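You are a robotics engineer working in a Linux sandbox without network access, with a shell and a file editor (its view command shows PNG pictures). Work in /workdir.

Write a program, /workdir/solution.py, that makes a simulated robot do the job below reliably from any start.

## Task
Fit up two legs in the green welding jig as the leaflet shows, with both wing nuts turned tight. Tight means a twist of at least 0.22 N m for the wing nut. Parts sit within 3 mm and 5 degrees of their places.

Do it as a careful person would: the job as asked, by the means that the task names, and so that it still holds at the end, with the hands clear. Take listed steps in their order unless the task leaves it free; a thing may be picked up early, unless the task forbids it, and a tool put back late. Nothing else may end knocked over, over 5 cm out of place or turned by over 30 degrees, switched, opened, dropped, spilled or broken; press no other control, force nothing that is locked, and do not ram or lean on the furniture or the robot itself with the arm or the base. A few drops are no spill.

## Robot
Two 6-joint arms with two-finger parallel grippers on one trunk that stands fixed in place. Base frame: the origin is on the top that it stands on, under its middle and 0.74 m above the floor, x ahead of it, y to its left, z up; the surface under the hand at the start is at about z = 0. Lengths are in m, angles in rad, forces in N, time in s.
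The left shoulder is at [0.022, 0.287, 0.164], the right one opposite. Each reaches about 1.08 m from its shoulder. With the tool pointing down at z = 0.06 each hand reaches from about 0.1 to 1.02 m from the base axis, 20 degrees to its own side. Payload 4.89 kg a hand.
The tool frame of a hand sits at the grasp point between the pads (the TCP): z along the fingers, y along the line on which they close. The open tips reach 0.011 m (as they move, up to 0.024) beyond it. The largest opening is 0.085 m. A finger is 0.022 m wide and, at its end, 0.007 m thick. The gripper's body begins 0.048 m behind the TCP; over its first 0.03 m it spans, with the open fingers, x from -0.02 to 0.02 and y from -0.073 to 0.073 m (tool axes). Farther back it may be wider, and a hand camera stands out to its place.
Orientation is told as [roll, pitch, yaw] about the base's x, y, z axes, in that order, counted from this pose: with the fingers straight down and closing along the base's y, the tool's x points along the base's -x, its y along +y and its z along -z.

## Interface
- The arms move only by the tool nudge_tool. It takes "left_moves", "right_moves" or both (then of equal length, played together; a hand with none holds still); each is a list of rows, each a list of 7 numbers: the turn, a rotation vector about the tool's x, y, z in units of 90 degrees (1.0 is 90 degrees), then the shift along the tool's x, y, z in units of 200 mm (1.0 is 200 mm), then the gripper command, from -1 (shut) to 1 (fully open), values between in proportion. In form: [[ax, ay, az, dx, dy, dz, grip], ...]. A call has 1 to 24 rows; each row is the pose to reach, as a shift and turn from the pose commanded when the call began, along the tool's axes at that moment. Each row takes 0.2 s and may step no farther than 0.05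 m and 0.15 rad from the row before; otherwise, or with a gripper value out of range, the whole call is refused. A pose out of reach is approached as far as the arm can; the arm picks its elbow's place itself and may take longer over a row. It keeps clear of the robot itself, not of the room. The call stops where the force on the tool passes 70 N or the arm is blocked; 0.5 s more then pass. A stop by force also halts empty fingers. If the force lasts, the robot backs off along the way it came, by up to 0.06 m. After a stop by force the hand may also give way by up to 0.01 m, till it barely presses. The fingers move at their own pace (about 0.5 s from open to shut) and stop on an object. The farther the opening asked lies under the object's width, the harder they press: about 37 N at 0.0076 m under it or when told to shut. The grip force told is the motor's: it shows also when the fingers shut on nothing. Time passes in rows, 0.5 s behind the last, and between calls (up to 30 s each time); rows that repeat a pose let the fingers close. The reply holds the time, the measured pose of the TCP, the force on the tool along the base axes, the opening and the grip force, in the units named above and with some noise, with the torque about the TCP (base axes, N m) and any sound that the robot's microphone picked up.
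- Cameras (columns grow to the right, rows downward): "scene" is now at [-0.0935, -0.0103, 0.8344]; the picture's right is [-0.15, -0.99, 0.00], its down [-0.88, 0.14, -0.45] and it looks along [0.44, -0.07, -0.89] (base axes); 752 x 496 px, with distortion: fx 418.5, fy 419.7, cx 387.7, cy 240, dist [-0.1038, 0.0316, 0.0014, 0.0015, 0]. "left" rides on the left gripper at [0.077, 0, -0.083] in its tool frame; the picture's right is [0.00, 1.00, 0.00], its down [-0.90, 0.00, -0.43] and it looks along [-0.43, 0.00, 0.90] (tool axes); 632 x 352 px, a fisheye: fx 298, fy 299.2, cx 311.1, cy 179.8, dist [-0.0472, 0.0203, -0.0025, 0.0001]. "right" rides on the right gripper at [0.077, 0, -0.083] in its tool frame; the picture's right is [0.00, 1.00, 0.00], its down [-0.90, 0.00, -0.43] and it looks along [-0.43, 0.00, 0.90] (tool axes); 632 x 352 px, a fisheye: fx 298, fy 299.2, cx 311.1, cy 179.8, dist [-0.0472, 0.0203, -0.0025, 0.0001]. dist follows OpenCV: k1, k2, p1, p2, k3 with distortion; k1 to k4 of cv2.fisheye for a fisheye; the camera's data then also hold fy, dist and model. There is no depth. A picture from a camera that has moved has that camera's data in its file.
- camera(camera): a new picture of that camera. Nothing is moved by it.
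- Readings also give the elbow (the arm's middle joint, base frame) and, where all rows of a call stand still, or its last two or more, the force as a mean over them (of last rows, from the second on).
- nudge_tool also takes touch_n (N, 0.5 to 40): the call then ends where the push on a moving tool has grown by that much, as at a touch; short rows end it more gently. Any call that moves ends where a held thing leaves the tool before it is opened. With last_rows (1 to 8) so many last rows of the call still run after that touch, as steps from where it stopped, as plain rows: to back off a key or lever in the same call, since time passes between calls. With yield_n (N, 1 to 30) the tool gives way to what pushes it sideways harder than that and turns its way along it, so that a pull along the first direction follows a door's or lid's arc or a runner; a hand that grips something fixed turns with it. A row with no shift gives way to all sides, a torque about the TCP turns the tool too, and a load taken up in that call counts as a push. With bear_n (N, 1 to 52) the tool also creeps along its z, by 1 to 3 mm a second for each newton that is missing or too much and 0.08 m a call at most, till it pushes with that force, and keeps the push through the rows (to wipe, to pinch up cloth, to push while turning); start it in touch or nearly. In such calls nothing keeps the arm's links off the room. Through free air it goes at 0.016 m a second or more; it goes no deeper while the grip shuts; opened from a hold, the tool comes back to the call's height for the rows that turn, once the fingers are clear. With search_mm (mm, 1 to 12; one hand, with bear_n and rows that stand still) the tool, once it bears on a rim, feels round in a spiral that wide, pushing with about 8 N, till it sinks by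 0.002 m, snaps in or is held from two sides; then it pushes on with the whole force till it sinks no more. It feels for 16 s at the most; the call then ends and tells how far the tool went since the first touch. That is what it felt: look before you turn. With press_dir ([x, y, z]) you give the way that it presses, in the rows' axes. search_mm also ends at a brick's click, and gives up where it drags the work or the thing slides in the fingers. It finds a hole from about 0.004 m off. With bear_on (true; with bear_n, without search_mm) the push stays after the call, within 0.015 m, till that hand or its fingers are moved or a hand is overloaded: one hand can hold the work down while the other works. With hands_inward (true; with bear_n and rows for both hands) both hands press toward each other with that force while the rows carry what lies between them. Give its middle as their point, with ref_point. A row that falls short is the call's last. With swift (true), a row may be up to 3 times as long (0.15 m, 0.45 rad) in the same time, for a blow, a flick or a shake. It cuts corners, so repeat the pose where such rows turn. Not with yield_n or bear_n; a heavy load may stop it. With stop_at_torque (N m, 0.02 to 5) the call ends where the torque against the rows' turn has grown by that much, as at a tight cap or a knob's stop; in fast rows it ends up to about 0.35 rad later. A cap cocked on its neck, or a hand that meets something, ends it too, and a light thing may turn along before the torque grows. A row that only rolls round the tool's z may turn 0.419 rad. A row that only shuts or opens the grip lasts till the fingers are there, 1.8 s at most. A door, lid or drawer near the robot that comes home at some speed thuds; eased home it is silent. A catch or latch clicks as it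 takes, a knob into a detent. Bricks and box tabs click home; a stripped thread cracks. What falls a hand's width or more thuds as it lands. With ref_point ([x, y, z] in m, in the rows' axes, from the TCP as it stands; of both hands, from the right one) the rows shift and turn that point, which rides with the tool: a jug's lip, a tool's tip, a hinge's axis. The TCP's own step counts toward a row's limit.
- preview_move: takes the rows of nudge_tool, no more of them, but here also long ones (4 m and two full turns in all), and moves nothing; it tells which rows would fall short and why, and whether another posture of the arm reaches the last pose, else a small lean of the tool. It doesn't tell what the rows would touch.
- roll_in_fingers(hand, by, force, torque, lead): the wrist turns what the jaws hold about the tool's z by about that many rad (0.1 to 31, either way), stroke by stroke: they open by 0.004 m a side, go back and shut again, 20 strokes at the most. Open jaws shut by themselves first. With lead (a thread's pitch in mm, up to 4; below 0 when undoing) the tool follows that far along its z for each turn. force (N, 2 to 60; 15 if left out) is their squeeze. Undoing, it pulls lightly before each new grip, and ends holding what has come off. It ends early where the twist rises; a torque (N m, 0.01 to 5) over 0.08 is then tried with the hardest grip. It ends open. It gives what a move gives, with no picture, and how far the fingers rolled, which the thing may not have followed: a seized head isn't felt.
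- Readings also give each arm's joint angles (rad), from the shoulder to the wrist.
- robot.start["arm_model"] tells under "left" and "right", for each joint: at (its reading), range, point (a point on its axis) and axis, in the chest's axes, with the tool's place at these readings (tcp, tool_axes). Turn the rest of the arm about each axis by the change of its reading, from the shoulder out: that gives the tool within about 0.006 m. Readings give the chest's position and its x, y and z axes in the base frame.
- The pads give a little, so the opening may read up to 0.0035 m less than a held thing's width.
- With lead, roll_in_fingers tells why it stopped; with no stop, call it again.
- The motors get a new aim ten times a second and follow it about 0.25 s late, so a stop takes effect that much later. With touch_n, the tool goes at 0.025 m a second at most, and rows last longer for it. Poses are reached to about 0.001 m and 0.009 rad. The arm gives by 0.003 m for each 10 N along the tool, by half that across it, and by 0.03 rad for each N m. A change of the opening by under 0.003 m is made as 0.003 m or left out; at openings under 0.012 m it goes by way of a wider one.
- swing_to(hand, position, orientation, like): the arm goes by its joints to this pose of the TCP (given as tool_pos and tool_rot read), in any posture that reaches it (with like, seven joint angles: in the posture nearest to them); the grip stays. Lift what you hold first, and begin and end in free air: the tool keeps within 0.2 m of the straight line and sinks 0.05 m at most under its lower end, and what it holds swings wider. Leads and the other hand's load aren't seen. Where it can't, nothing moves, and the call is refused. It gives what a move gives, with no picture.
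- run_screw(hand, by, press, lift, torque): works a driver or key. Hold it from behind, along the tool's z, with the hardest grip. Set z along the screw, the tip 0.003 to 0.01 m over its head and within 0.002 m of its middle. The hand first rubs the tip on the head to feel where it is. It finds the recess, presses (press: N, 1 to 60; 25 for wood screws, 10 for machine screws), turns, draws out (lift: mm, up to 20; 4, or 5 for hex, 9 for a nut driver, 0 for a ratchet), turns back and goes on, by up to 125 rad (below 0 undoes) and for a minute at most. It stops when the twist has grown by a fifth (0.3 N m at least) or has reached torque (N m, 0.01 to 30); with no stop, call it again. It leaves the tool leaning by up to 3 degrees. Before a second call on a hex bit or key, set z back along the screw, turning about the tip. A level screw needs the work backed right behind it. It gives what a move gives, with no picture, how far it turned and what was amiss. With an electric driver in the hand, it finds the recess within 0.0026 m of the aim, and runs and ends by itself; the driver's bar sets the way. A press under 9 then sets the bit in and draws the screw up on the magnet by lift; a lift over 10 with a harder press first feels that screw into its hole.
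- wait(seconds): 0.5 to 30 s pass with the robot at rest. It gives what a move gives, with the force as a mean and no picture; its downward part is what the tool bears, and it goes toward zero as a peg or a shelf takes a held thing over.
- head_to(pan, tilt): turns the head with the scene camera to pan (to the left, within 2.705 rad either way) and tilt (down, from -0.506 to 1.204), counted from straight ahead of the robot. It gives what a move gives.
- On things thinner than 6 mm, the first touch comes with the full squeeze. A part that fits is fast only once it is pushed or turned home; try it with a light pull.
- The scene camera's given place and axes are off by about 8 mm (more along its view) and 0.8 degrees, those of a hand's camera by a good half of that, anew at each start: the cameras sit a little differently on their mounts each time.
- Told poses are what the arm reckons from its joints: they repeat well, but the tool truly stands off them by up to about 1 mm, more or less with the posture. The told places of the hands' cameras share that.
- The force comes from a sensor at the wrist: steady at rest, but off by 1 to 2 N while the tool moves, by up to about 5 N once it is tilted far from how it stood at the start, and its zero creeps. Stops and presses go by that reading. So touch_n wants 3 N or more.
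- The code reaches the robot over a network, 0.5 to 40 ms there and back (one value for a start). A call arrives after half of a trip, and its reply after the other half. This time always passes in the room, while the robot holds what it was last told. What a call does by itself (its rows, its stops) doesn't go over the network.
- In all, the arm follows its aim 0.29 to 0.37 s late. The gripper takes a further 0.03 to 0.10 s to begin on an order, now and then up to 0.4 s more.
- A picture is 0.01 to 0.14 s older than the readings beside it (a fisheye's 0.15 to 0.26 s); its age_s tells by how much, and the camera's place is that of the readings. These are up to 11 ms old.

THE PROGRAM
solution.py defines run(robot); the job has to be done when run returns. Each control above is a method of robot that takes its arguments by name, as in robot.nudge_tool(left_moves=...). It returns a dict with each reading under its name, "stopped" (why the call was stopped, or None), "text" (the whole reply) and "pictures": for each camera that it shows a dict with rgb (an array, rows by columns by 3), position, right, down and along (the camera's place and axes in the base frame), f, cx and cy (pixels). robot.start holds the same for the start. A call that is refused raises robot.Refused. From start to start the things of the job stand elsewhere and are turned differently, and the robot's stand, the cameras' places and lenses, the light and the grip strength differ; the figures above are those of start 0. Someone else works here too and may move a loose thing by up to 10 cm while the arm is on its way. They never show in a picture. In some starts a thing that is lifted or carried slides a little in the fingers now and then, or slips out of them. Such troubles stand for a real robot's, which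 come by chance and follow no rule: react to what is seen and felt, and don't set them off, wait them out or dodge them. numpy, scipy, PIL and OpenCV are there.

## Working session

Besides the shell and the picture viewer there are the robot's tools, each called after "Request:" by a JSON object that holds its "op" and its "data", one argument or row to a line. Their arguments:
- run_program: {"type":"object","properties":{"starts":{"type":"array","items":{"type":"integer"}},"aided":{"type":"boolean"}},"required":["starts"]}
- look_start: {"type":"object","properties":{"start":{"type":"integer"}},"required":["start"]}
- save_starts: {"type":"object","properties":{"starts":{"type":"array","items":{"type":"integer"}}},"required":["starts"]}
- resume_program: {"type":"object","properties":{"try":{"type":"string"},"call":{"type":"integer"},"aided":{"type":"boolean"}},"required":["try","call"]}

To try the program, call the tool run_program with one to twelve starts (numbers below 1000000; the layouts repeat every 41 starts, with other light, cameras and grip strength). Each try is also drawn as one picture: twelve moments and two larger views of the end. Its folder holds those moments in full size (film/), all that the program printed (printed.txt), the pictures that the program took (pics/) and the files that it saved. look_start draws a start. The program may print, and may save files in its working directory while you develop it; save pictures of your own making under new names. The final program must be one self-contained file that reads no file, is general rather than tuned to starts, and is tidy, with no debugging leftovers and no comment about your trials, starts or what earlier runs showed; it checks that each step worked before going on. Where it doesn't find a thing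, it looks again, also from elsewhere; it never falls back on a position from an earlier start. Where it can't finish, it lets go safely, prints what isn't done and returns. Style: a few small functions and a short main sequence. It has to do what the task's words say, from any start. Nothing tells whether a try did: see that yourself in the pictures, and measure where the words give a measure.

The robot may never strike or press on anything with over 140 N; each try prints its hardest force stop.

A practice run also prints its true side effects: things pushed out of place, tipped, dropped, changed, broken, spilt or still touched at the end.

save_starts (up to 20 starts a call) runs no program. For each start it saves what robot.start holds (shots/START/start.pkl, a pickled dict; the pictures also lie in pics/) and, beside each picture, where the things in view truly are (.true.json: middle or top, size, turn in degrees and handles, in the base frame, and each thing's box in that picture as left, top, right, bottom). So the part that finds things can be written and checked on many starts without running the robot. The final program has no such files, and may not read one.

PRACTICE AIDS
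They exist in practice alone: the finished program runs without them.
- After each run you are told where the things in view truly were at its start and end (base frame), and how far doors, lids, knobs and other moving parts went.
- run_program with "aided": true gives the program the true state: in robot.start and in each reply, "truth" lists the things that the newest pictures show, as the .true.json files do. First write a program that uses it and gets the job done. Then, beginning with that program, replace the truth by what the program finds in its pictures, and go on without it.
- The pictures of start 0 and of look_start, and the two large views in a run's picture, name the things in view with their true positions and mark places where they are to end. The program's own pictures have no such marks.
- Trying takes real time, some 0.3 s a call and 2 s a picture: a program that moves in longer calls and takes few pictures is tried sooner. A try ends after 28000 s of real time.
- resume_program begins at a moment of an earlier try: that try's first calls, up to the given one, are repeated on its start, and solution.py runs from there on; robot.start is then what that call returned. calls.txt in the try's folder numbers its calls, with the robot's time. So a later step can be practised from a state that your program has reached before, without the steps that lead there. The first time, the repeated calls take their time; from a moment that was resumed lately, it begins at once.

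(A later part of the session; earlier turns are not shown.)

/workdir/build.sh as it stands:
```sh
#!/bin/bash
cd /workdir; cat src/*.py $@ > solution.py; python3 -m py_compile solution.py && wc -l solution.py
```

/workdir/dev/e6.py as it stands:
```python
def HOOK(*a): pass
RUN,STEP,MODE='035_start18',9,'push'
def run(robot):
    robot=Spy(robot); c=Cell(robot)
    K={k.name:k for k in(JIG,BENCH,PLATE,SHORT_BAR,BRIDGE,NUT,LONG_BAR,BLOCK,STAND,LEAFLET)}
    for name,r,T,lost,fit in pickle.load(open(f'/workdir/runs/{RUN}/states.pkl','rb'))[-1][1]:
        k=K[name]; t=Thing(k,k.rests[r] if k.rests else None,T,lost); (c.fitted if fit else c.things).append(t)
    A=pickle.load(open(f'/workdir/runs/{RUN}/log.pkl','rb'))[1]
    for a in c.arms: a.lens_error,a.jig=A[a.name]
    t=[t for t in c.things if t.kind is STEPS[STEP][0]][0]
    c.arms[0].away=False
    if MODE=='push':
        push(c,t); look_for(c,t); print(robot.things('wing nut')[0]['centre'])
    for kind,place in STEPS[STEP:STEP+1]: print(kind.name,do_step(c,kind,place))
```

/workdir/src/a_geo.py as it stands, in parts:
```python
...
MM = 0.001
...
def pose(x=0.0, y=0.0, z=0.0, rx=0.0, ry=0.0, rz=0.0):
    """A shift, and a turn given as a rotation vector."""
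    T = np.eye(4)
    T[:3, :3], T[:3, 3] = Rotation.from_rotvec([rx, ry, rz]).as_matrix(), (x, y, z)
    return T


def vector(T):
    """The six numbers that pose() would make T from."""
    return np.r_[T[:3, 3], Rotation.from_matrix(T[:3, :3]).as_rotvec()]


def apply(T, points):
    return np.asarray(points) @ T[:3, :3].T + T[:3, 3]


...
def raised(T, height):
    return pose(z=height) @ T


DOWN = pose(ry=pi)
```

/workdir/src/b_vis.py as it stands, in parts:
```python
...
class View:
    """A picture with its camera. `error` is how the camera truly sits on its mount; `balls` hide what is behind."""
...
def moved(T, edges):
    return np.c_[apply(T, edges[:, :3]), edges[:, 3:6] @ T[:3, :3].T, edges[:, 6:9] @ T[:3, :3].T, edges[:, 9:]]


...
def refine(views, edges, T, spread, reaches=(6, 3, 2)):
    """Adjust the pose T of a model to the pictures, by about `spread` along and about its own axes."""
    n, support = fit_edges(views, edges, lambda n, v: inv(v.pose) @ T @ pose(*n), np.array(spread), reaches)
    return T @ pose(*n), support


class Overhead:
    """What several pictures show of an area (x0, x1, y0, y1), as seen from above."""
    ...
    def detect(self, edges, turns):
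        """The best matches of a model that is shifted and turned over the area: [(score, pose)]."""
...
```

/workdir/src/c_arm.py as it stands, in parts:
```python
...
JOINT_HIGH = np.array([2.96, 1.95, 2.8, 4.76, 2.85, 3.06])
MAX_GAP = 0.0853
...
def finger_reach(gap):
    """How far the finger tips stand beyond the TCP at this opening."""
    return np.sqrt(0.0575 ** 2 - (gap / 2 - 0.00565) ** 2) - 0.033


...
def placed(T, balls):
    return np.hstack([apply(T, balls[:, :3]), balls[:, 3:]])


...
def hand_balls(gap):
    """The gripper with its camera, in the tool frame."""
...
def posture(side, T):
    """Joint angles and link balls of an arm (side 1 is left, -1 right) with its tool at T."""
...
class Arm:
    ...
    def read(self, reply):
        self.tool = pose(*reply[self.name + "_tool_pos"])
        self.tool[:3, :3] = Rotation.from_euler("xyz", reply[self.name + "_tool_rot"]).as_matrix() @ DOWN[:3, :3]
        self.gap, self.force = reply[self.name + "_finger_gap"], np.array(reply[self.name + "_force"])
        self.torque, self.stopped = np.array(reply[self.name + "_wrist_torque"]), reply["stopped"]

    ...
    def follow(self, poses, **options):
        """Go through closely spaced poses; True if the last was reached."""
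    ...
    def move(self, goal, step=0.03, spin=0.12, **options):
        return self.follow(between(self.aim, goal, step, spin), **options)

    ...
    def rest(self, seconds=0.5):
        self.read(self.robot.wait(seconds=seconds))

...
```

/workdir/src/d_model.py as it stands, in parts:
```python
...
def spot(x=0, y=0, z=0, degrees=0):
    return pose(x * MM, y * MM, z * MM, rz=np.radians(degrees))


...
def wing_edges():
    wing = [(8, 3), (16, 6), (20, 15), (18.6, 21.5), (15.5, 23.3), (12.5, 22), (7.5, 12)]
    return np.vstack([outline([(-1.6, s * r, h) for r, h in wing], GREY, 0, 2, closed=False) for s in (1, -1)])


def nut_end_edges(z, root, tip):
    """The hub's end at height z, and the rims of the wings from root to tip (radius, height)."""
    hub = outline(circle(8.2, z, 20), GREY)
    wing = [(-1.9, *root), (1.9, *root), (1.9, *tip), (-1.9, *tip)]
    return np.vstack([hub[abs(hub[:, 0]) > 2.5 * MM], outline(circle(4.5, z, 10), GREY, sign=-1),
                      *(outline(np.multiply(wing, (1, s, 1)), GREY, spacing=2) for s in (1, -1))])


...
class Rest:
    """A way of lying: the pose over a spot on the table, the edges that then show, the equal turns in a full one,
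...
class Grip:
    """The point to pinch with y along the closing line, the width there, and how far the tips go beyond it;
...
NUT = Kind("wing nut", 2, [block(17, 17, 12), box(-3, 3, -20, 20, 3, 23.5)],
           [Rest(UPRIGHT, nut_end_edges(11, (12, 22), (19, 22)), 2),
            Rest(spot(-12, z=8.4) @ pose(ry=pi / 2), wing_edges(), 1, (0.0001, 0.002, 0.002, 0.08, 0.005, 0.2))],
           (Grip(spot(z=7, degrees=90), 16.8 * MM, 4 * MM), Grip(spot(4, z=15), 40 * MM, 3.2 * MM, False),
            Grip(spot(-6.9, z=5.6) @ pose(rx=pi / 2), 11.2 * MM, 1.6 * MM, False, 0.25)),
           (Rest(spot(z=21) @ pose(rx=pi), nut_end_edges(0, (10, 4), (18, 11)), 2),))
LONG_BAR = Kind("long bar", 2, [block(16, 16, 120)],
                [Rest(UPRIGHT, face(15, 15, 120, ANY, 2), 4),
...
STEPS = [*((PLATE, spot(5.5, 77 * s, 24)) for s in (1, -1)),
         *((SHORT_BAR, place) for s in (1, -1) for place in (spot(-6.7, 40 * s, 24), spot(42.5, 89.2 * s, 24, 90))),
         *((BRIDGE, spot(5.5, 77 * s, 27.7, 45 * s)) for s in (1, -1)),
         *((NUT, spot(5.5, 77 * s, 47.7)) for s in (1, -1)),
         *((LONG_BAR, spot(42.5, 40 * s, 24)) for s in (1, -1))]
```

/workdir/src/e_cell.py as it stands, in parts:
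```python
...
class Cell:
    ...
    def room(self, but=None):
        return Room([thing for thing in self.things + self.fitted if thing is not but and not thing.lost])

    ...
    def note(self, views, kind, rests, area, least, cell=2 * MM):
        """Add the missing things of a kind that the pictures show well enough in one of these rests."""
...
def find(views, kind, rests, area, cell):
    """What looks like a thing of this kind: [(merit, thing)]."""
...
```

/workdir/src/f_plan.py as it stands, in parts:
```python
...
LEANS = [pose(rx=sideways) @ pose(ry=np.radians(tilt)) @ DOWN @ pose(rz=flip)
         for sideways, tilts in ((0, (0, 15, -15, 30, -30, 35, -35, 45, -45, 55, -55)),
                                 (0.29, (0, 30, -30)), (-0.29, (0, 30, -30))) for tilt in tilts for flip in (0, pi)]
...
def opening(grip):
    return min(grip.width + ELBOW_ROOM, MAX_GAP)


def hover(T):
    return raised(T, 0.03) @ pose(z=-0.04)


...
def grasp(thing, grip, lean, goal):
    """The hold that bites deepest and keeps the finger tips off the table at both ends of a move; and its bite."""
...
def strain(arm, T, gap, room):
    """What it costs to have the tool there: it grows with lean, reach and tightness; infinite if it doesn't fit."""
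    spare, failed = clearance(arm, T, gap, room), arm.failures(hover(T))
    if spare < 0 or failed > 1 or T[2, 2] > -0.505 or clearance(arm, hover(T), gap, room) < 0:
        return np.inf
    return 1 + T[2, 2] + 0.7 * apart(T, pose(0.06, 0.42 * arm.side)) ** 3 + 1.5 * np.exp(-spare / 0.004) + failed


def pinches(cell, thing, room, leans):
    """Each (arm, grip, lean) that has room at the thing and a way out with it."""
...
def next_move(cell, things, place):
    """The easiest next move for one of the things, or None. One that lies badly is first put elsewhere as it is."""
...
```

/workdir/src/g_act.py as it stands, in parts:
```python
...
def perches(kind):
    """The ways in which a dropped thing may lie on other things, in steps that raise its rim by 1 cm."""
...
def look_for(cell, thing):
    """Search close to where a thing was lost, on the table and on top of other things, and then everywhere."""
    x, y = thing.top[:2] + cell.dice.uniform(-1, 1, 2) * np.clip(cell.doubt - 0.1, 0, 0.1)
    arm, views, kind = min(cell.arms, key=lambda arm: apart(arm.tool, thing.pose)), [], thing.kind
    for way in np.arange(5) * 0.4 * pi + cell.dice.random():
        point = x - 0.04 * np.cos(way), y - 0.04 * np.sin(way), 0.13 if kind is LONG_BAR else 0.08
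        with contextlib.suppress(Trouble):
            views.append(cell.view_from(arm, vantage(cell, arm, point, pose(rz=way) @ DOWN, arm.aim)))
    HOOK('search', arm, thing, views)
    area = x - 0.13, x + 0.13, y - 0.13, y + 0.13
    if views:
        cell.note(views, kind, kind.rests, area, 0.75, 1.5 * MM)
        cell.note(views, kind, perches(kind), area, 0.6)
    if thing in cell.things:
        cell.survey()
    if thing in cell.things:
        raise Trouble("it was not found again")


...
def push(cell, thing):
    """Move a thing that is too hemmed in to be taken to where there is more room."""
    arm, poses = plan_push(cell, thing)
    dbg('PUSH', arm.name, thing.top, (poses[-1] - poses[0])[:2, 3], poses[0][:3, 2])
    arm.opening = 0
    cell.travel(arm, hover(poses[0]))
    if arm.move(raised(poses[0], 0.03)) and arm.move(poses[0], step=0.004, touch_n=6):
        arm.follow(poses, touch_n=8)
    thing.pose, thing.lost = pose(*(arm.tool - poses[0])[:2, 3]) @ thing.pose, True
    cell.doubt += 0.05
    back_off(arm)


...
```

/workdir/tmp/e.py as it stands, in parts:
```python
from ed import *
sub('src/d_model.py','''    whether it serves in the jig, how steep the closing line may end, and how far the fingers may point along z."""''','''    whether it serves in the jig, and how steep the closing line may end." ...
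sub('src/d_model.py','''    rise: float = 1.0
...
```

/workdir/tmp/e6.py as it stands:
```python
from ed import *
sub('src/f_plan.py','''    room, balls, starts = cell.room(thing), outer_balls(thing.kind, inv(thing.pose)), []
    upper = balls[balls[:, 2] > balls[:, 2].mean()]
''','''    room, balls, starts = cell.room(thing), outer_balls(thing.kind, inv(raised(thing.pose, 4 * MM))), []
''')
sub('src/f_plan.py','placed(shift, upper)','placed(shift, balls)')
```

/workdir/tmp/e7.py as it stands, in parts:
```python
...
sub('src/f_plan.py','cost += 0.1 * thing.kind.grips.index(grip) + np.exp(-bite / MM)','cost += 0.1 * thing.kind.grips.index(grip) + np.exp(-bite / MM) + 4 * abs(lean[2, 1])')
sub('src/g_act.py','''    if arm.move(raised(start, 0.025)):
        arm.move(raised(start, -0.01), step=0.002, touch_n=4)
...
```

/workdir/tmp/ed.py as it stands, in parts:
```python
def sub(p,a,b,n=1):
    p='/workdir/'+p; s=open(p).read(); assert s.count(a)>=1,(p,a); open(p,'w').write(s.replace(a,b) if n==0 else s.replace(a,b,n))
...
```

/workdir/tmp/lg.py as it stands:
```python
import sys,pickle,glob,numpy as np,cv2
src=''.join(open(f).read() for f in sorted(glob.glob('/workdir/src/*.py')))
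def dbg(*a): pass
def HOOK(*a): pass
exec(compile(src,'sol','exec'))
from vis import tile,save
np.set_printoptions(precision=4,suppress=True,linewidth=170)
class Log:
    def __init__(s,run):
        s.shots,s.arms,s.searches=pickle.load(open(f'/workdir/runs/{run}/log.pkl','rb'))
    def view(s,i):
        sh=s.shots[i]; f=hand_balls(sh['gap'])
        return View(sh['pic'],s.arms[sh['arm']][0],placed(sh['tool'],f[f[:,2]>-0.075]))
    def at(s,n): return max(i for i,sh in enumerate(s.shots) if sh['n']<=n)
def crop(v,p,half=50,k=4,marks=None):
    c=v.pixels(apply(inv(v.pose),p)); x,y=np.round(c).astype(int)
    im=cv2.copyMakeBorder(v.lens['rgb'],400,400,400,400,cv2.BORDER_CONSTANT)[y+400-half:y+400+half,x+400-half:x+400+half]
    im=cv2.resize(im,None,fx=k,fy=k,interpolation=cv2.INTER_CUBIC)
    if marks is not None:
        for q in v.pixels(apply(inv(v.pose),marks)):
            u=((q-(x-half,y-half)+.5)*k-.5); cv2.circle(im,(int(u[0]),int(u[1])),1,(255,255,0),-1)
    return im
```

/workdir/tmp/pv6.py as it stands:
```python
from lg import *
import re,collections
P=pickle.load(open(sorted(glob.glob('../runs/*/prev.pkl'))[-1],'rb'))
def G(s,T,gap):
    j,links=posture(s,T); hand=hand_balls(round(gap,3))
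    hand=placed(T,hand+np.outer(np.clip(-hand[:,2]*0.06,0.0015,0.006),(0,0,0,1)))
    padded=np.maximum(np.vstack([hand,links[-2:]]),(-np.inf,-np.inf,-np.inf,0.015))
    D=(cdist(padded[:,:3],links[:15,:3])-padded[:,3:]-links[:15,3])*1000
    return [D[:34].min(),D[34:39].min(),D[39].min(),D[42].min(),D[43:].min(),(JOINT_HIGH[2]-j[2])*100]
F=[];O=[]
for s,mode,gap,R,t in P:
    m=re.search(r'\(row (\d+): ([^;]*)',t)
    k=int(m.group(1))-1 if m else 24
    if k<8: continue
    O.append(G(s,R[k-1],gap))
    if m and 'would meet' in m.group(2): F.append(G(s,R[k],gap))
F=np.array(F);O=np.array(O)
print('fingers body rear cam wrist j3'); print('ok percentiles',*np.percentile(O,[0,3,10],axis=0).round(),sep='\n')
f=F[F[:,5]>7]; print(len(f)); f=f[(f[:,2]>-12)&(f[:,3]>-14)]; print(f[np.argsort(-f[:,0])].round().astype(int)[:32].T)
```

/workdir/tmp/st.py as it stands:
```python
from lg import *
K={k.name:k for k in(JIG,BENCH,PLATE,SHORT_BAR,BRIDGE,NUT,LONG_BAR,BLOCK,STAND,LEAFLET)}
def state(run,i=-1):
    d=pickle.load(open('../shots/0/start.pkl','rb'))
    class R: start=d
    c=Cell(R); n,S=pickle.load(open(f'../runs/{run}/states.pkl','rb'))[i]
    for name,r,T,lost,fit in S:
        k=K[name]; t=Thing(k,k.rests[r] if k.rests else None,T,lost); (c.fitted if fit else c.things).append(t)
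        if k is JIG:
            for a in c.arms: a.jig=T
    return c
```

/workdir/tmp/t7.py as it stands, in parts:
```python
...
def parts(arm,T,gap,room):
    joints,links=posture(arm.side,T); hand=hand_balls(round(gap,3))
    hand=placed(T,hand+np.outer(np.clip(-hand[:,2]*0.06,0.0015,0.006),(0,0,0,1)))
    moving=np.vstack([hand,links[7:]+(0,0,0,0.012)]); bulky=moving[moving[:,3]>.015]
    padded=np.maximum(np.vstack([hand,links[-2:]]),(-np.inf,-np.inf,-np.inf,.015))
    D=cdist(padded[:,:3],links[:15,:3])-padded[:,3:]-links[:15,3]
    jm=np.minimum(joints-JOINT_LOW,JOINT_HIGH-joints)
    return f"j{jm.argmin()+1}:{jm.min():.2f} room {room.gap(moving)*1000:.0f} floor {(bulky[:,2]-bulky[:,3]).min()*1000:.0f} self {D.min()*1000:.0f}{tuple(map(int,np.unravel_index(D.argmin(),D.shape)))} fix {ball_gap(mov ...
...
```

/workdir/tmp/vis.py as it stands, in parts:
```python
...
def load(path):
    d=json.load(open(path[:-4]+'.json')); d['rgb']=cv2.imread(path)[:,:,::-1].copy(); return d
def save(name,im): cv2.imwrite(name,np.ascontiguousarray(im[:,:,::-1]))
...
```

```bash
cd /workdir/tmp && cat > t8.py <<'E'
from t7 import *
import re
c=state('035_start18'); a=c.arms[1]; room=c.room()
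for l in open('../runs/037_start18/dev.txt'):
    if 'would meet' in l or re.match(r'#(9[5-9]|10[0-3]) .*nudge',l):
        m=re.findall(r'\[([^\]]*)\]',l); p=eval(m[0]); r=eval(m[1]); g=float(re.search(r'gap (\S+)',l).group(1))
        T=pose(*p); T[:3,:3]=Rotation.from_euler('xyz',r).as_matrix()@DOWN[:3,:3]
        j,links=posture(-1,T)
        print(l[:5],'REF' if 'would meet' in l else 'ok ',p,j.round(2),parts(a,T,g,room),links[-2,:3].round(3),links[-1,:3].round(3),links[14,:3].round(2))
E
python3 t8.py
```

```text
#2 t8 REF (0.1314, -0.3129, 0.0638) [ 0.63 -0.18  2.56  1.66  1.95 -0.4 ] j3:0.24 room 27 floor 70 self 7(2, 1) fix 154 [ 0.137 -0.198  0.299] [ 0.198 -0.153  0.233] [-0.08 -0.35  0.58]
#25 t REF (0.153, -0.3255, 0.0661) [ 0.54 -0.2   2.57  1.69  2.   -0.48] j3:0.23 room 26 floor 73 self 7(2, 1) fix 177 [ 0.152 -0.208  0.3  ] [ 0.219 -0.168  0.237] [-0.08 -0.35  0.58]
#34 t REF (0.1536, -0.3249, 0.0658) [ 0.53 -0.2   2.57  1.69  2.    2.67] j3:0.23 room 25 floor 46 self 8(17, 1) fix 178 [ 0.156 -0.208  0.3  ] [ 0.222 -0.168  0.237] [-0.08 -0.34  0.58]
#43 t REF (0.1535, -0.325, 0.0606) [ 0.6  -0.01  2.5   1.62  2.04 -0.36] j3:0.30 room 22 floor 51 self 7(2, 1) fix 148 [ 0.175 -0.177  0.276] [ 0.228 -0.141  0.199] [-0.02 -0.31  0.59]
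#44 t REF (0.1537, -0.3248, 0.0608) [ 0.6  -0.01  2.5   1.62  2.04 -0.36] j3:0.30 room 22 floor 52 self 7(2, 1) fix 148 [ 0.176 -0.177  0.276] [ 0.228 -0.141  0.199] [-0.02 -0.31  0.59]
#52 t REF (0.1532, -0.3254, 0.066) [ 0.55 -0.2   2.57  1.69  2.01 -0.48] j3:0.23 room 26 floor 72 self 7(2, 1) fix 175 [ 0.15  -0.208  0.3  ] [ 0.217 -0.167  0.238] [-0.09 -0.35  0.58]
#60 t REF (0.1541, -0.3244, 0.0607) [ 0.61 -0.01  2.5   1.62  2.04 -0.36] j3:0.30 room 22 floor 52 self 8(2, 1) fix 148 [ 0.176 -0.177  0.276] [ 0.228 -0.141  0.199] [-0.02 -0.31  0.59]
#61 t REF (0.1539, -0.3246, 0.0564) [ 0.61  0.01  2.51  1.64  2.04 -0.36] j3:0.29 room 18 floor 47 self 9(2, 1) fix 146 [ 0.175 -0.177  0.272] [ 0.228 -0.141  0.195] [-0.02 -0.31  0.59]
#70 t REF (0.1534, -0.3254, 0.0672) [ 0.55 -0.21  2.57  1.69  2.01  2.65] j3:0.23 room 27 floor 48 self 7(17, 1) fix 174 [ 0.149 -0.207  0.301] [ 0.215 -0.166  0.239] [-0.09 -0.35  0.58]
#74 t REF (0.1331, -0.3125, 0.0665) [ 0.63 -0.19  2.55  1.65  1.95 -0.4 ] j3:0.25 room 28 floor 73 self 8(2, 1) fix 156 [ 0.139 -0.197  0.301] [ 0.2   -0.152  0.235] [-0.08 -0.35  0.58]
#95 t ok  (0.2225, -0.3973, 0.028) [ 0.04  0.01  2.57  1.93  2.08 -0.57] j3:0.23 room 54 floor 34 self 47(2, 0) fix 170 [ 0.266 -0.278  0.257] [ 0.346 -0.275  0.197] [ 0.06 -0.28  0.59]
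#96 t ok  (0.2431, -0.3767, 0.0857) [ 0.1  -0.1   2.43  1.66  2.04 -0.52] j3:0.37 room 87 floor 92 self 63(2, 1) fix 170 [ 0.289 -0.263  0.317] [ 0.366 -0.255  0.255] [ 0.01 -0.29  0.59]
#97 t ok  (0.3374, -0.4442, 0.1901) [-0.59 -0.6   2.38  1.79  1.57 -1.2 ] j3:0.42 room 80 floor 94 self 109(42, 3) fix 71 [ 0.254 -0.388  0.432] [ 0.337 -0.444  0.432] [-0.06 -0.17  0.52]
#100  ok  (0.346, -0.3849, 0.1902) [-0.36 -0.56  2.37  1.81  1.57 -2.22] j3:0.43 room 87 floor 94 self 125(16, 3) fix 108 [ 0.252 -0.349  0.432] [ 0.346 -0.384  0.432] [-0.1  -0.21  0.52]
#103  ok  (0.319, -0.3697, 0.1902) [-0.34 -0.65  2.4   1.75  1.57  0.31] j3:0.40 room 88 floor 94 self 82(42, 6) fix 105 [ 0.225 -0.336  0.432] [ 0.32  -0.369  0.432] [-0.14 -0.2   0.5 ]
```

```bash
cd /workdir/tmp && python3 pv6.py && cat > pv7.py <<'E'
from lg import *
import re
P=pickle.load(open('../runs/036_start18/prev.pkl','rb'))
D=[]
for s,mode,gap,R,t in P:
    m=re.search(r'\(row (\d+): ([^;]*); short by ([\d.]+)',t)
    k=int(m.group(1))-1 if m else 24
    if k<8 or (m and 'would meet' not in m.group(2)): continue
    ok=R[k-1]; j,links=posture(s,ok)
    hand=placed(ok,hand_balls(round(gap,3)))
    Dm=(cdist(hand[:,:3],links[:15,:3])-hand[:,3:]-links[:15,3])*1000
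    tip=apply(ok,[[0,y*(gap/2+.0035),finger_reach(gap)] for y in(1,-1)])
    r=np.hypot(tip[:,0]-.06,tip[:,1]-.42*s).min()
    rad=np.array([ok[0,3]-.06,ok[1,3]-.42*s]); rad/=norm(rad)
    D.append((gap*1000,r*1000,ok[2,2]*100,abs(ok[:2,1]@rad)*100,Dm[34:39].min(),Dm[39].min(),Dm[42].min(),(JOINT_HIGH[2]-j[2])*100,bool(m)))
D=np.array(D); D=D[(D[:,4]>15)&(D[:,5]>15)&(D[:,6]>15)&(D[:,7]>5)]
print('gap r zz |y.rad| body rear cam j3 fail')
for d in D[np.lexsort((D[:,3],D[:,0]))]: print(d.round().astype(int))
E
python3 pv7.py
```

```text
fingers body rear cam wrist j3
ok percentiles
[-23.   5. -16. -40.  15.   1.]
[-18.  13.  -9. -31.  16.   2.]
[-12.  22.  16. -24.  19.   2.]
101
[[ 34  23  18  15  14  14  12  12  11  10   9   8   7   7   7   7   7   6   6   5   5   4   4   4   3   3   3   3   2   1   0   0]
 [ 46  57  42  48  48  48  47  39  48  44  38  42  40  45  47  36  43  43  36  34  48  52  35  43  52  46  41  44  44  45  34  51]
 [ 52 109  94 100 100 100  48  91 100  42  89  94  92  96  98  87  43  95  35  20  99 104  24  95 103  97  93  41  95  97  85 103]
 [123  10  19  -1  18  -4 126   5  32 125   1  19  18  34   1  16 124  11 116 113  15  39 114  14  31  27  13 124   8  12  17  32]
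 [ 53 111  55  98  71  96  64  38  86  68  39  59  55  79  98  43  59  68  57  40  73  89  40  66 100  87  58  67  71  72  41  98]
 [ 11  26  11  22  16  22  14   7  20  15   7  13  11  18  22   8  13  15  12   8  16  20   8  14  23  20  12  15  16  16   8  23]]
gap r zz |y.rad| body rear cam j3 fail
[  0  85 -71   7  35  23 115  12   0]
[  0  93 -57  16  53 103  19  24   1]
[  0  88 -57  28  47  98  23  20   1]
[  0  96 -71  29  42  24 124  15   1]
[  0 108 -71  34  52 104  18  17   1]
[  0 100 -57  35  55 107  19  25   1]
[  0 112 -82  38  42  30 123   9   1]
[  0 100 -71  41  42  40 125  13   1]
[  0  96 -57  42  50 102  29  20   1]
[  0 108 -57  42  60 112  40  24   1]
[  0 112 -71  46  51 104  21  16   1]
[  0 116 -71  52  52  51 134  16   1]
[  0 120 -71  53  56 109  28  17   1]
[  0 103 -57  55  51 104  34  20   1]
[  0 103 -71  56  39  40 122  11   1]
[  0 107 -57  57  53 107  37  21   1]
[  0 111 -71  60  44  45 125  13   1]
[  0 115 -57  65  56 110  42  21   1]
[  0 127 -57  67  65 118  19  27   1]
[  0 123 -71  69  50 104  28  12   1]
[  0 139 -71  82  54  61 132  12   1]
[ 23  92 -57  12  54 103  21  24   1]
[ 23  86 -71  22  36  27 116  13   1]
[ 23  81 -57  26  43  95  20  19   0]
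[ 23 100 -82  36  35  22 115   7   1]
[ 23 100 -82  37  35  24 118   6   1]
[ 23 103 -57  41  61 113  41  25   1]
[ 23 111 -71  44  56 109  25  17   1]
[ 23 111 -82  46  43  33 124   9   1]
[ 23  97 -57  53  51 104  34  21   1]
[ 23 109 -71  54  51 105  24  15   1]
[ 23 108 -71  59  49 103  23  13   1]
[ 23 112 -71  62  51  53 133  14   1]
[ 23  91 -57  63  42  96  26  17   1]
[ 23 103 -57  64  52 105  38  20   1]
[ 28  84 -71  12  34  23 115  11   0]
[ 28  82 -57  23  44  95  20  19   0]
[ 28  94 -57  24  55 105  20  24   1]
[ 28  99 -82  38  34  22 114   7   1]
[ 28 103 -82  39  38  27 121   6   1]
[ 28 107 -71  39  54 107  22  17   1]
[ 28 102 -57  44  59 111  40  24   1]
[ 28  97 -57  46  54 107  35  22   1]
[ 28  97 -57  47  54 107  15  24   1]
[ 28 104 -57  51  59 112  42  24   1]
[ 28 104 -57  52  59 112  18  26   1]
[ 28 108 -71  53  52  51 133  16   1]
[ 28 103 -57  59  56 110  40  21   1]
[ 28 119 -82  63  47 101  15   8   1]
[ 28  97 -71  67  36  39 118   9   1]
[ 28 117 -71  67  55  57 135  15   1]
[ 28 113 -71  68  50 104  28  13   1]
[ 28 113 -71  72  48 101  27  12   1]
[ 28 111 -57  77  53 106  43  19   1]
[ 28 111 -71  77  43  97  26   9   1]
[ 52  94 -57  12  51 101  18  23   1]
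[ 52  96 -57  15  55 105  21  24   1]
[ 52  98 -71  35  45  26 127  16   1]
[ 52 104 -82  40  40  29 121   8   1]
[ 52  95 -82  43  31  21 112   5   1]
[ 52  84 -57  48  45  98  25  19   1]
[ 52 104 -71  51  51  50 133  15   1]
[ 52  79 -57  52  39  93  20  17   1]
[ 52  99 -71  53  46  23 130  16   1]
[ 52  88 -57  59  47 100  30  18   1]
[ 52  93 -57  68  48 101  34  19   1]
[ 52 108 -57  72  60 113  49  21   1]
[ 52 104 -71  73  46 100  26  10   1]
[ 52 103 -57  74  54 107  44  19   1]
[ 52 105 -71  82  42  95  27   9   1]
```

```bash
cd /workdir/tmp && cat > pv8.py <<'E'
from lg import *
import re
from scipy.optimize import minimize, differential_evolution
def load():
    O=[];F=[]
    for f in ('../runs/036_start18/prev.pkl','../runs/011_start8/prev.pkl'):
      for row in pickle.load(open(f,'rb')):
        if len(row)!=5: print(len(row),[type(x) for x in row]); break
        s,mode,gap,R,t=row
        m=re.search(r'\(row (\d+): ([^;]*); short by ([\d.]+)',t)
        k=int(m.group(1))-1 if m else len(R)
        if k<8: continue
        O.append((s,R[k-1],gap,mode))
        if m and "robot's body" in m.group(2): F.append((s,R[k],gap,mode,R[k-1],float(m.group(3))))
    return O,F
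if __name__=='__main__':
  O,F=load(); print(len(O),len(F))
  def G(s,T,gap):
    j,links=posture(s,T); hand=placed(T,hand_balls(round(gap,3)))
    D=(cdist(hand[:,:3],links[:15,:3])-hand[:,3:]-links[:15,3])*1000
    return [D[:34].min(),D[34:39].min(),D[39].min(),D[42].min(),(JOINT_HIGH[2]-j[2])*100]
  for name,g in (('own',None),('open',MAX_GAP)):
    o=np.array([G(s,T,g or gap) for s,T,gap,m in O if m=='base']); f=np.array([G(s,T,g or gap) for s,T,gap,m,*_ in F if m=='base'])
    f=f[(f[:,2]>10)&(f[:,3]>10)&(f[:,4]>5)]
    print(name,'ok',np.percentile(o[:,0],[0,3,10]).round(),'fail',np.sort(f[:,0]).round().astype(int))
E
python3 pv8.py
```

```text
999 896
own ok [-25.  -4.   4.] fail [-50 -41 -37 -37 -37 -36 -36 -36 -35 -35 -35 -33 -30 -29 -28 -28 -27 -26 -25 -25 -25 -25 -24 -24 -24 -23 -22 -22 -22 -22 -21 -21 -21 -21 -21 -21 -21 -21 -21 -21 -21 -20
 -19 -19 -17 -17 -15 -15 -15 -15 -14 -14 -13 -13 -13 -13 -13 -13 -12 -12 -12 -12 -11 -11 -11 -10  -9  -9  -9  -8  -8  -8  -8  -8  -7  -7  -7  -7  -7  -6  -6  -6  -6  -6
  -5  -5  -5  -5  -4  -4  -4  -4  -4  -4  -4  -3  -3  -1  -1  -1   0   0   0   0   0   1   1   1   1   1   1   1   2   2   3   3   3   4   4   4   4   4   4   5   5   5
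   5   5   6   6   6   6   7   7   7   8   8   9   9   9  10  10  10  10  11  11  11  11  11  11  11  11  12  12  12  13  14  14  15  15  15  15  15  16  17  17  17  18
  18  18  19  19  20  22  23  24  24  26  30  35  39  83 175]
open ok [-20.  -4.   6.] fail [-50 -42 -41 -37 -37 -37 -37 -36 -36 -36 -36 -35 -35 -35 -35 -35 -35 -35 -34 -34 -34 -33 -32 -32 -29 -29 -28 -28 -27 -27 -27 -26 -26 -25 -25 -24 -23 -23 -23 -23 -23 -23
 -23 -22 -22 -22 -22 -22 -22 -22 -21 -21 -21 -21 -21 -21 -21 -21 -20 -20 -19 -17 -17 -17 -16 -16 -15 -15 -15 -15 -14 -14 -14 -13 -13 -13 -13 -13 -13 -13 -12 -12 -11 -10
 -10  -9  -9  -9  -9  -8  -8  -8  -8  -8  -7  -7  -7  -7  -7  -7  -6  -6  -5  -5  -4  -4  -4  -4  -3  -3  -2  -2  -1  -1  -1   0   1   1   2   2   3   3   3   4   4   4
   4   4   4   4   6   6   7   7   7   7   7   7   8   8   8   8   9   9  10  10  10  11  11  11  11  12  12  12  12  12  12  12  13  13  13  13  13  13  14  14  15  15
  15  15  15  15  16  16  16  16  17  17  17  18  18  83 175]
```

```bash
cd /workdir/tmp && python3 - <<'E'
from ed import *
sub('src/d_model.py','''            Grip(spot(-6.9, z=5.6) @ pose(rx=pi / 2), 11.2 * MM, 1.6 * MM, False, 0.25)),''',
'''            Grip(spot(-6.9, z=5.6) @ pose(rx=pi / 2), 11.2 * MM, 1.6 * MM, False, 0.25),
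            *(Grip(spot(0, 15.9 * s, 14.7) @ pose(rx=pi / 2 + 0.36 * s), 16.4 * MM, 5 * MM, False, 0.25)
              for s in (1, -1))),''')
sub('src/g_act.py','''    if arm.move(raised(poses[0], 0.03)) and arm.move(poses[0], step=0.004, touch_n=6):
        arm.follow(poses, touch_n=8)
''','''    if not (arm.move(raised(poses[0], 0.03)) and arm.move(poses[0], step=0.004, touch_n=6)
            and arm.follow(poses, touch_n=8)):
        arm.blocked += [hover(poses[0])] * 2
''')
E
cat > t9.py <<'E'
from t7 import *
import time
c=state('035_start18'); t=[t for t in c.things if t.kind is NUT][0]; t.lost=False; room=c.room(t)
for a,g,l in pinches(c,t,room,LEANS):
    h,b=grasp(t,g,l,t.pose); T=t.pose@h
    print(a.name,NUT.grips.index(g),T[:3,2].round(2),round(b*1000,1),round(strain(a,T,opening(g),room),2),parts(a,T,opening(g),room))
t0=time.time(); m=next_move(c,[t],c.arms[0].jig@STEPS[9][1]); print(m.cost,NUT.grips.index(m.grip),(t.pose@m.hold)[:3,2],time.time()-t0)
E
python3 t9.py
```

```text
right 2 [-0.28 -0.65 -0.71] 1.6 1.13 j3:0.17 room 38 floor 12 self 6(17, 0) fix 160
right 2 [-0.28 -0.65 -0.71] 1.6 1.13 j3:0.17 room 67 floor 38 self 6(2, 0) fix 160
right 2 [-0.32 -0.75 -0.57] 1.6 1.17 j3:0.26 room 51 floor 19 self 7(2, 0) fix 137
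right 2 [-0.42 -0.36 -0.83] 1.6 1.08 j3:0.11 room 54 floor 35 self 5(17, 0) fix 171
right 2 [-0.42 -0.36 -0.83] 1.6 1.08 j3:0.11 room 86 floor 35 self 5(2, 0) fix 171
right 3 [-0.4  -0.42 -0.82] 5.0 0.36 j3:0.13 room 31 floor 30 self 21(17, 0) fix 174
right 3 [-0.4  -0.42 -0.82] 5.0 1.34 j3:0.13 room 67 floor 39 self 3(42, 4) fix 174
right 3 [-0.49 -0.51 -0.71] 5.0 0.57 j3:0.22 room 10 floor 7 self 23(17, 0) fix 177
right 3 [-0.49 -0.51 -0.71] 5.0 0.45 j3:0.22 room 47 floor 33 self 23(2, 0) fix 177
right 3 [-0.56 -0.59 -0.57] 5.0 0.56 j3:0.32 room 28 floor 15 self 24(2, 0) fix 180
right 3 [-0.52 -0.19 -0.83] 2.1 0.48 j3:0.12 room 50 floor 31 self 16(33, 6) fix 170
right 3 [-0.52 -0.19 -0.83] 2.1 1.25 j3:0.12 room 85 floor 31 self 3(42, 2) fix 170
1.9172638735742478 3 [-0.3953 -0.4157 -0.8192] 15.083400249481201
```

```bash
cd /workdir && sed -i "s/^RUN,STEP,MODE=.*/RUN,STEP,MODE='035_start18',9,'plain'/" dev/e6.py && ./build.sh dev/base.py dev/e6.py
```

```text
1260 solution.py
```

Request:
{"op": "resume_program", "data": {
  "try": "035_start18",
  "call": 414,
  "aided": true
}}

```text
start 18: the program ran to its end; ended at 1126 s after 123 calls; force stops 0; side effects: none; picture: runs/039_start18/film.png
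truly, at the start (base frame, m): fixing plate middle [0.472, 0.257, 0.02], turned -108.0 degrees; short bar middle [0.225, 0.306, 0.008], turned -103.0 degrees; short bar middle [0.154, 0.245, 0.008], turned -63.0 degrees; long bar middle [0.476, -0.197, 0.065], turned -112.0 degrees; clamp bridge middle [0.442, -0.374, 0.01], turned -126.0 degrees; fixing plate middle [0.444, 0.172, 0.02], turned -108.0 degrees; short bar middle [0.261, 0.206, 0.008], turned -102.0 degrees; short bar middle [0.173, 0.101, 0.008], turned -82.0 degrees; long bar middle [0.453, -0.252, 0.065], turned -112.0 degrees; clamp bridge middle [0.17, 0.025, 0.01], turned 38.0 degrees; wing nut middle [0.268, -0.363, 0.009], turned 52.0 degrees; wing nut middle [0.153, -0.346, 0.009], turned 67.0 degrees; leaflet middle [0.663, -0.043, 0.133], turned -90.0 degrees; post block middle [0.465, -0.224, 0.014], turned -112.0 degrees; plate stand middle [0.458, 0.214, 0.012], turned -108.0 degrees
truly, at the end (base frame, m): fixing plate middle [0.343, 0.027, 0.026], turned -90.0 degrees; short bar middle [0.33, -0.09, 0.032], turned -90.0 degrees; short bar middle [0.38, -0.139, 0.032], turned 0.0 degrees; long bar middle [0.476, -0.197, 0.065], turned -112.0 degrees; clamp bridge middle [0.342, 0.028, 0.038], turned -135.0 degrees; fixing plate middle [0.343, -0.127, 0.026], turned -90.0 degrees; short bar middle [0.33, -0.01, 0.032], turned 90.0 degrees; short bar middle [0.38, 0.039, 0.032], turned 180.0 degrees; long bar middle [0.453, -0.252, 0.065], turned -112.0 degrees; clamp bridge middle [0.342, -0.127, 0.038], turned 135.0 degrees; wing nut middle [0.343, 0.027, 0.06], turned 88.0 degrees; wing nut middle [0.343, -0.127, 0.06], turned 79.0 degrees; post block middle [0.465, -0.224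, 0.014], turned -112.0 degrees; leaflet middle [0.663, -0.043, 0.133], turned -90.0 degrees; plate stand middle [0.458, 0.214, 0.012], turned -108.0 degrees
wing nut True
```

```bash
cd /workdir && grep -v '^#' runs/039_start18/dev.txt | grep -v "TURN\|CREEP" | cut -c1-200 | head -40; grep -n "gap 0.01[4-8]" runs/039_start18/dev.txt | head -5 | cut -c1-200; ls runs/037_start18/pics | tail -8
```

```text
MOVE wing nut right 3 1.92 [ 0.1395 -0.3417  0.0084] [ 0.3715 -0.4115  0.0084] [-0.4  -0.42 -0.82]
MEASURE wing nut 0.89 0.81 [  0.   -0.9   0.9 -22.1   0.1   8.3]
SET [ 0.4  0.1 -0.1 -0.9  1.8  0.4]
MOVE wing nut right 1 0.96 [ 0.3715 -0.4115  0.0084] [ 0.38 -0.42  0.  ] [-0.58  0.58 -0.57]
MEASURE wing nut 0.8 0.83 [  -0.    -1.3    2.6 -226.8  -22.3 -222.7]
SET [ 0.1  0.   0.  -1.4 -2.1  2.1]
MOVE wing nut right 0 0.09 [ 0.38 -0.42  0.  ] None [-0.  0. -1.]
MEASURE wing nut 0.91 0.83 [-0.   1.   0.   0.  -0.  34.4]
LOWER [-0.1 -0.7  0.5  0.  -0.   2.1] [-1.2 -1.   3.3]
FEEL [-0.7 -2.2  2.4 -7.  -6.   3.1] [-0.5  0.   1. ] ): it sank and bears again, or is held from two sides; the com
MEASURE wing nut 0.72 0.86 [  0.4  -0.2   1.5  12.7   7.1 530.3]
12:#10 t857.8 nudge r 2  [0.1637, -0.3292, 0.0282] [0.004, -0.606, -2.314] F [-0.6, -0.6, 1.5] T [0.13, -0.15, 0.02] gap 0.0156 26.9
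13:#11 t859.5 nudge r 6  [0.1786, -0.3114, 0.0911] [0.0, -0.607, -2.307] F [-0.6, -1.3, 0.5] T [0.19, -0.13, -0.04] gap 0.0156 26.6
14:#12 t862.6 nudge r 12  [0.4198, -0.3993, 0.0918] [0.0, -0.602, -2.716] F [-1.2, -0.9, 1.1] T [0.15, -0.26, -0.02] gap 0.0156 26.3
15:#13 t863.5 nudge r 2  [0.3989, -0.4077, 0.0581] [0.0, -0.602, -2.716] F [-1.0, -0.6, 1.0] T [0.12, -0.22, -0.01] gap 0.0156 26.8
16:#14 t864.9 nudge r 4 {'touch_n': 6} [0.3987, -0.4075, 0.0387] [0.0, -0.602, -2.716] F [-0.9, -0.8, 1.1] T [0.14, -0.22, -0.01] gap 0.0156 26.7
739_right.json
739_right.png
742_right.json
742_right.png
745_right.json
745_right.png
749_right.json
749_right.png
```

```bash
cd /workdir/tmp && grep -n "MEASURE\|camera" ../runs/037_start18/dev.txt | sed -n '45,75p' | cut -c1-120; ls ../runs/037_start18/pics | grep png | wc -l; cat ../runs/037_start18/pics/749_right.json; tail -5 ../runs/037_start18/printed.txt; tail -3 ../runs/037_start18/calls.txt | cut -c1-200
```

```text
211:#147 camera {'camera': 'right'}
214:#150 camera {'camera': 'right'}
217:#153 camera {'camera': 'right'}
221:#157 camera {'camera': 'right'}
224:#160 camera {'camera': 'right'}
269:#163 camera {'camera': 'right'}
273:#167 camera {'camera': 'right'}
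274:MEASURE wing nut 0.51 0.48 [ 1.3  0.8  0.4  4.  19.1  7.9]
279:#171 camera {'camera': 'right'}
282:#174 camera {'camera': 'right'}
285:#177 camera {'camera': 'right'}
288:#180 camera {'camera': 'right'}
291:#183 camera {'camera': 'right'}
304:#186 camera {'camera': 'right'}
308:#190 camera {'camera': 'right'}
309:MEASURE wing nut 0.54 0.36 [  0.   -0.5  -0.5 -41.4  -0.7 -14.6]
314:#194 camera {'camera': 'right'}
317:#197 camera {'camera': 'right'}
320:#200 camera {'camera': 'right'}
323:#203 camera {'camera': 'right'}
326:#206 camera {'camera': 'right'}
339:#209 camera {'camera': 'right'}
343:#213 camera {'camera': 'right'}
344:MEASURE wing nut 0.54 0.37 [ -0.    0.6   0.1 -46.1  -1.2  -5.6]
349:#217 camera {'camera': 'right'}
352:#220 camera {'camera': 'right'}
355:#223 camera {'camera': 'right'}
358:#226 camera {'camera': 'right'}
361:#229 camera {'camera': 'right'}
404:#232 camera {'camera': 'right'}
408:#236 camera {'camera': 'right'}
77
{"position": [0.1949, -0.4772, 0.2731], "right": [0.4297, 0.903, 0.0038], "down": [0.8146, -0.3894, 0.43], "along": [0.3897, -0.1817, -0.9029], "f": 298.0, "cx": 311.1, "cy": 179.8, "fy": 299.2, "dist": [-0.0472, 0.0203, -0.0025, 0.0001], "model": "fisheye", "age_s": 0.186}[0.343, 0.027, 0.06]
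wing nut False
688 1489.3 s nudge_tool
689 1490.4 s wait
690 1490.4 s camera
```

```bash
cd /workdir/tmp && ls ../runs/037_start18/pics | grep png | tr '\n' ' ' | cut -c1-1200; grep -n "camera" ../runs/037_start18/calls.txt | tail -45 | head -20 | tr '\n' ';'
```

```text
462_right.png 468_right.png 472_right.png 475_right.png 478_right.png 481_right.png 484_right.png 487_right.png 493_right.png 497_right.png 503_right.png 506_right.png 513_right.png 516_right.png 521_right.png 524_right.png 530_right.png 535_right.png 544_right.png 547_right.png 550_right.png 554_right.png 558_right.png 566_right.png 569_right.png 573_right.png 576_right.png 581_right.png 584_right.png 588_right.png 592_right.png 595_right.png 598_right.png 601_right.png 604_right.png 608_right.png 612_right.png 616_right.png 619_right.png 622_right.png 626_right.png 629_right.png 633_right.png 637_right.png 641_right.png 644_right.png 647_right.png 650_right.png 653_right.png 656_right.png 660_right.png 665_right.png 668_right.png 671_right.png 674_right.png 677_right.png 680_right.png 684_right.png 688_right.png 691_right.png 694_right.png 697_right.png 701_right.png 704_right.png 708_right.png 712_right.png 715_right.png 718_right.png 721_right.png 724_right.png 728_right.png 732_right.png 736_right.png 739_right.png 742_right.png 745_right.png 749_right.png 
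544:544 1152.2 s camera;547:547 1157.2 s camera;550:550 1161.1 s camera;553:553 1175.6 s camera;557:557 1186.2 s camera;561:561 1195.6 s camera;564:564 1199.5 s camera;567:567 1203.6 s camera;571:571 1214.1 s camera;574:574 1220.5 s camera;577:577 1241.0 s camera;581:581 1251.6 s camera;585:585 1262.2 s camera;588:588 1267.1 s camera;591:591 1270.4 s camera;594:594 1273.5 s camera;597:597 1278.6 s camera;600:600 1291.9 s camera;604:604 1302.5 s camera;608:608 1311.7 s camera;
```

```bash
cd /workdir/tmp && cat > t10.py <<'E'
from st import *
import json
from PIL import Image
L=Log('035_start18'); err=L.arms['right'][0]
def V(n):
    p=json.load(open(f'../runs/037_start18/pics/{n}_right.json')); p['rgb']=np.array(Image.open(f'../runs/037_start18/pics/{n}_right.png').convert('RGB'))
    return View(p,err)
views=[V(n) for n in (712,715,718,721,724,728,732)]
r=NUT.rests[1]; area=(.15,.21,-.43,-.37)
f=find(views[:5],NUT,[r],area,1.5*MM); m,t=max(f,key=lambda x:x[0]); print(m,t.top,t.pose[:3,:3])
for play in (r.play,(0.002,0.002,0.002,0.08,0.2,0.2)):
    T,s=refine(views,r.edges,t.pose,play,(6,4,3,2)); print(s,vector(inv(t.pose)@T)*1000)
ims=[crop(v,t.top,32,5,apply(t.pose,r.edges[:,:3])) for v in views]+[crop(v,t.top,32,5) for v in views]
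ims=[np.clip(i*1.8,0,255).astype(np.uint8) for i in ims]
Image.fromarray(np.vstack([np.hstack([ims[k] for k in (0,2,4,5,6)]),np.hstack([ims[7+k] for k in (0,2,4,5,6)])])).save('o.png')
E
python3 t10.py
```

```text
0.7564592273796307 [ 0.1763 -0.4023  0.01  ] [[-0.0174  0.9862  0.1649]
 [-0.0027  0.1648 -0.9863]
 [-0.9998 -0.0176 -0.0002]]
0.6323229238254215 [ 0.01    0.1018  0.1113  0.9452  0.6103 -6.5049]
0.8433179723502304 [ -2.1181  -0.3421  -0.007   -7.218  305.6144  54.409 ]
```

View /workdir/tmp/o.png

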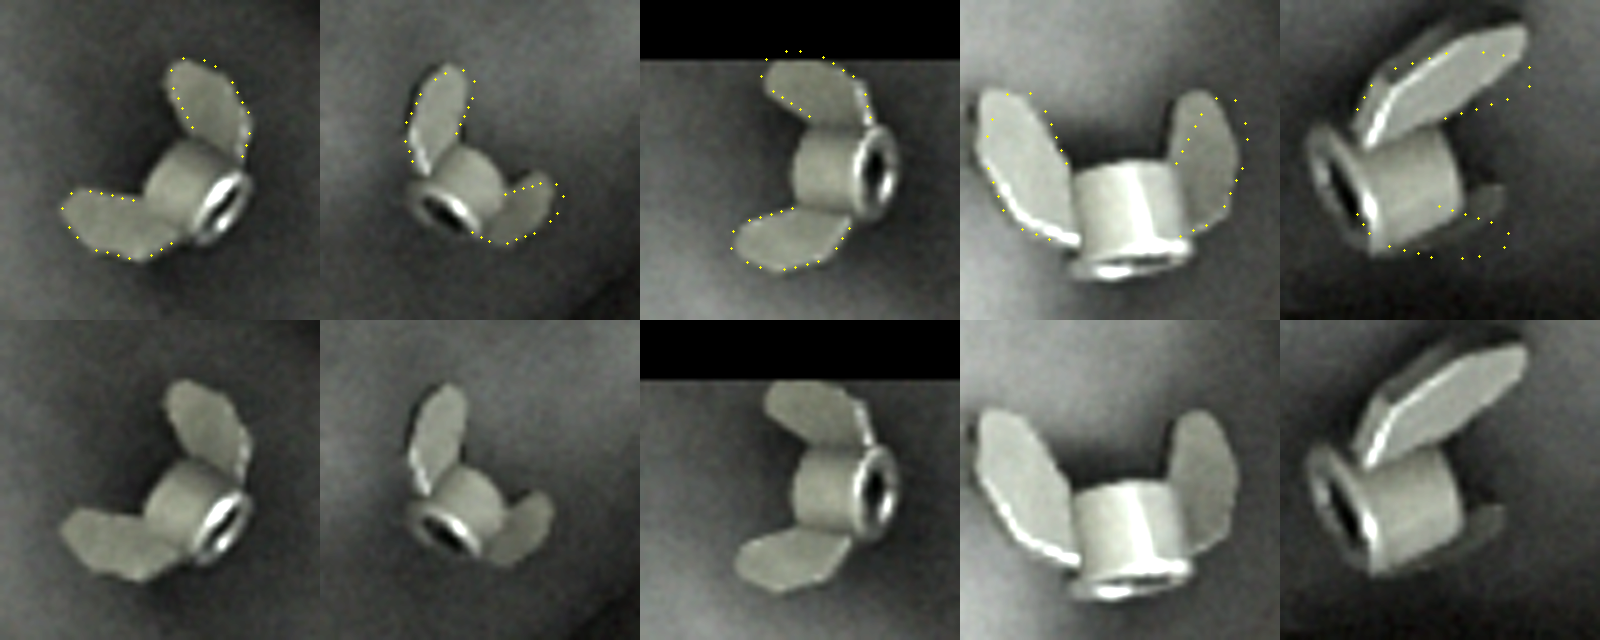

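```bash
cd /workdir/tmp && python3 - <<'E'
from ed import *
sub('src/d_model.py','''           (Rest(spot(z=21) @ pose(rx=pi), nut_end_edges(0, (10, 4), (18, 11)), 2),))''',
'''           (Rest(spot(z=21) @ pose(rx=pi), nut_end_edges(0, (10, 4), (18, 11)), 2),
            Rest(spot(-12, z=8.4) @ pose(ry=pi / 2 + 0.33), wing_edges(), 1)))''')
sub('src/g_act.py','''cell.note(views, kind, kind.rests, area, 0.75, 1.5 * MM)''','''cell.note(views, kind, kind.rests, area, 0.73 + cell.doubt / 3, 1.5 * MM)''')
E
cat > t11.py <<'E'
exec(open('t10.py').read().split('r=NUT')[0])
area=(.05,.31,-.53,-.27)
import time; t0=time.time()
f=find(views[:5],NUT,perches(NUT),area,2*MM); print(time.time()-t0,len(perches(NUT)))
for m,t in sorted(f,key=lambda x:-x[0])[:5]: print(round(m,2),t.top,t.pose[2,:3])
m,t=max(f,key=lambda x:x[0]); rest,was=t.rest,t.pose; x,y,_=t.top; vs=views[5:]
o=Overhead(vs,(x-.015,x+.015,y-.015,y+.015),MM); fo=o.detect(moved(pose(-x,-y)@was,rest.edges),np.arange(-.8,.81,.05)); sc,T=fo[0]
T,s=refine(vs,rest.edges,T@pose(-x,-y)@was,rest.play,(4,2)); print(sc,s,T[2],vector(inv(was)@T)*1000)
E
python3 t11.py
```

```text
6.971181631088257 144
0.9 [ 0.1761 -0.4021  0.0087] [-0.9423  0.0215 -0.3342]
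0.84 [ 0.1763 -0.4021  0.0095] [-0.931   0.0107 -0.3648]
0.74 [ 0.1763 -0.4032  0.0105] [-0.9991 -0.0056 -0.0409]
0.49 [ 0.0833 -0.4658  0.0607] [-0.8713  0.4907  0.0039]
0.47 [ 0.099  -0.4552  0.0684] [-0.8235  0.4924 -0.2818]
0.7438423 0.7011354145477526 [-0.9349  0.0309 -0.3535  0.0116] [  0.054   -0.0569   0.5847 -25.403   21.3072   0.6875]
```

```bash
cd /workdir && cp -r src tmp/src_v5 && ./build.sh dev/base.py dev/hook.py
```

```text
1290 solution.py
```

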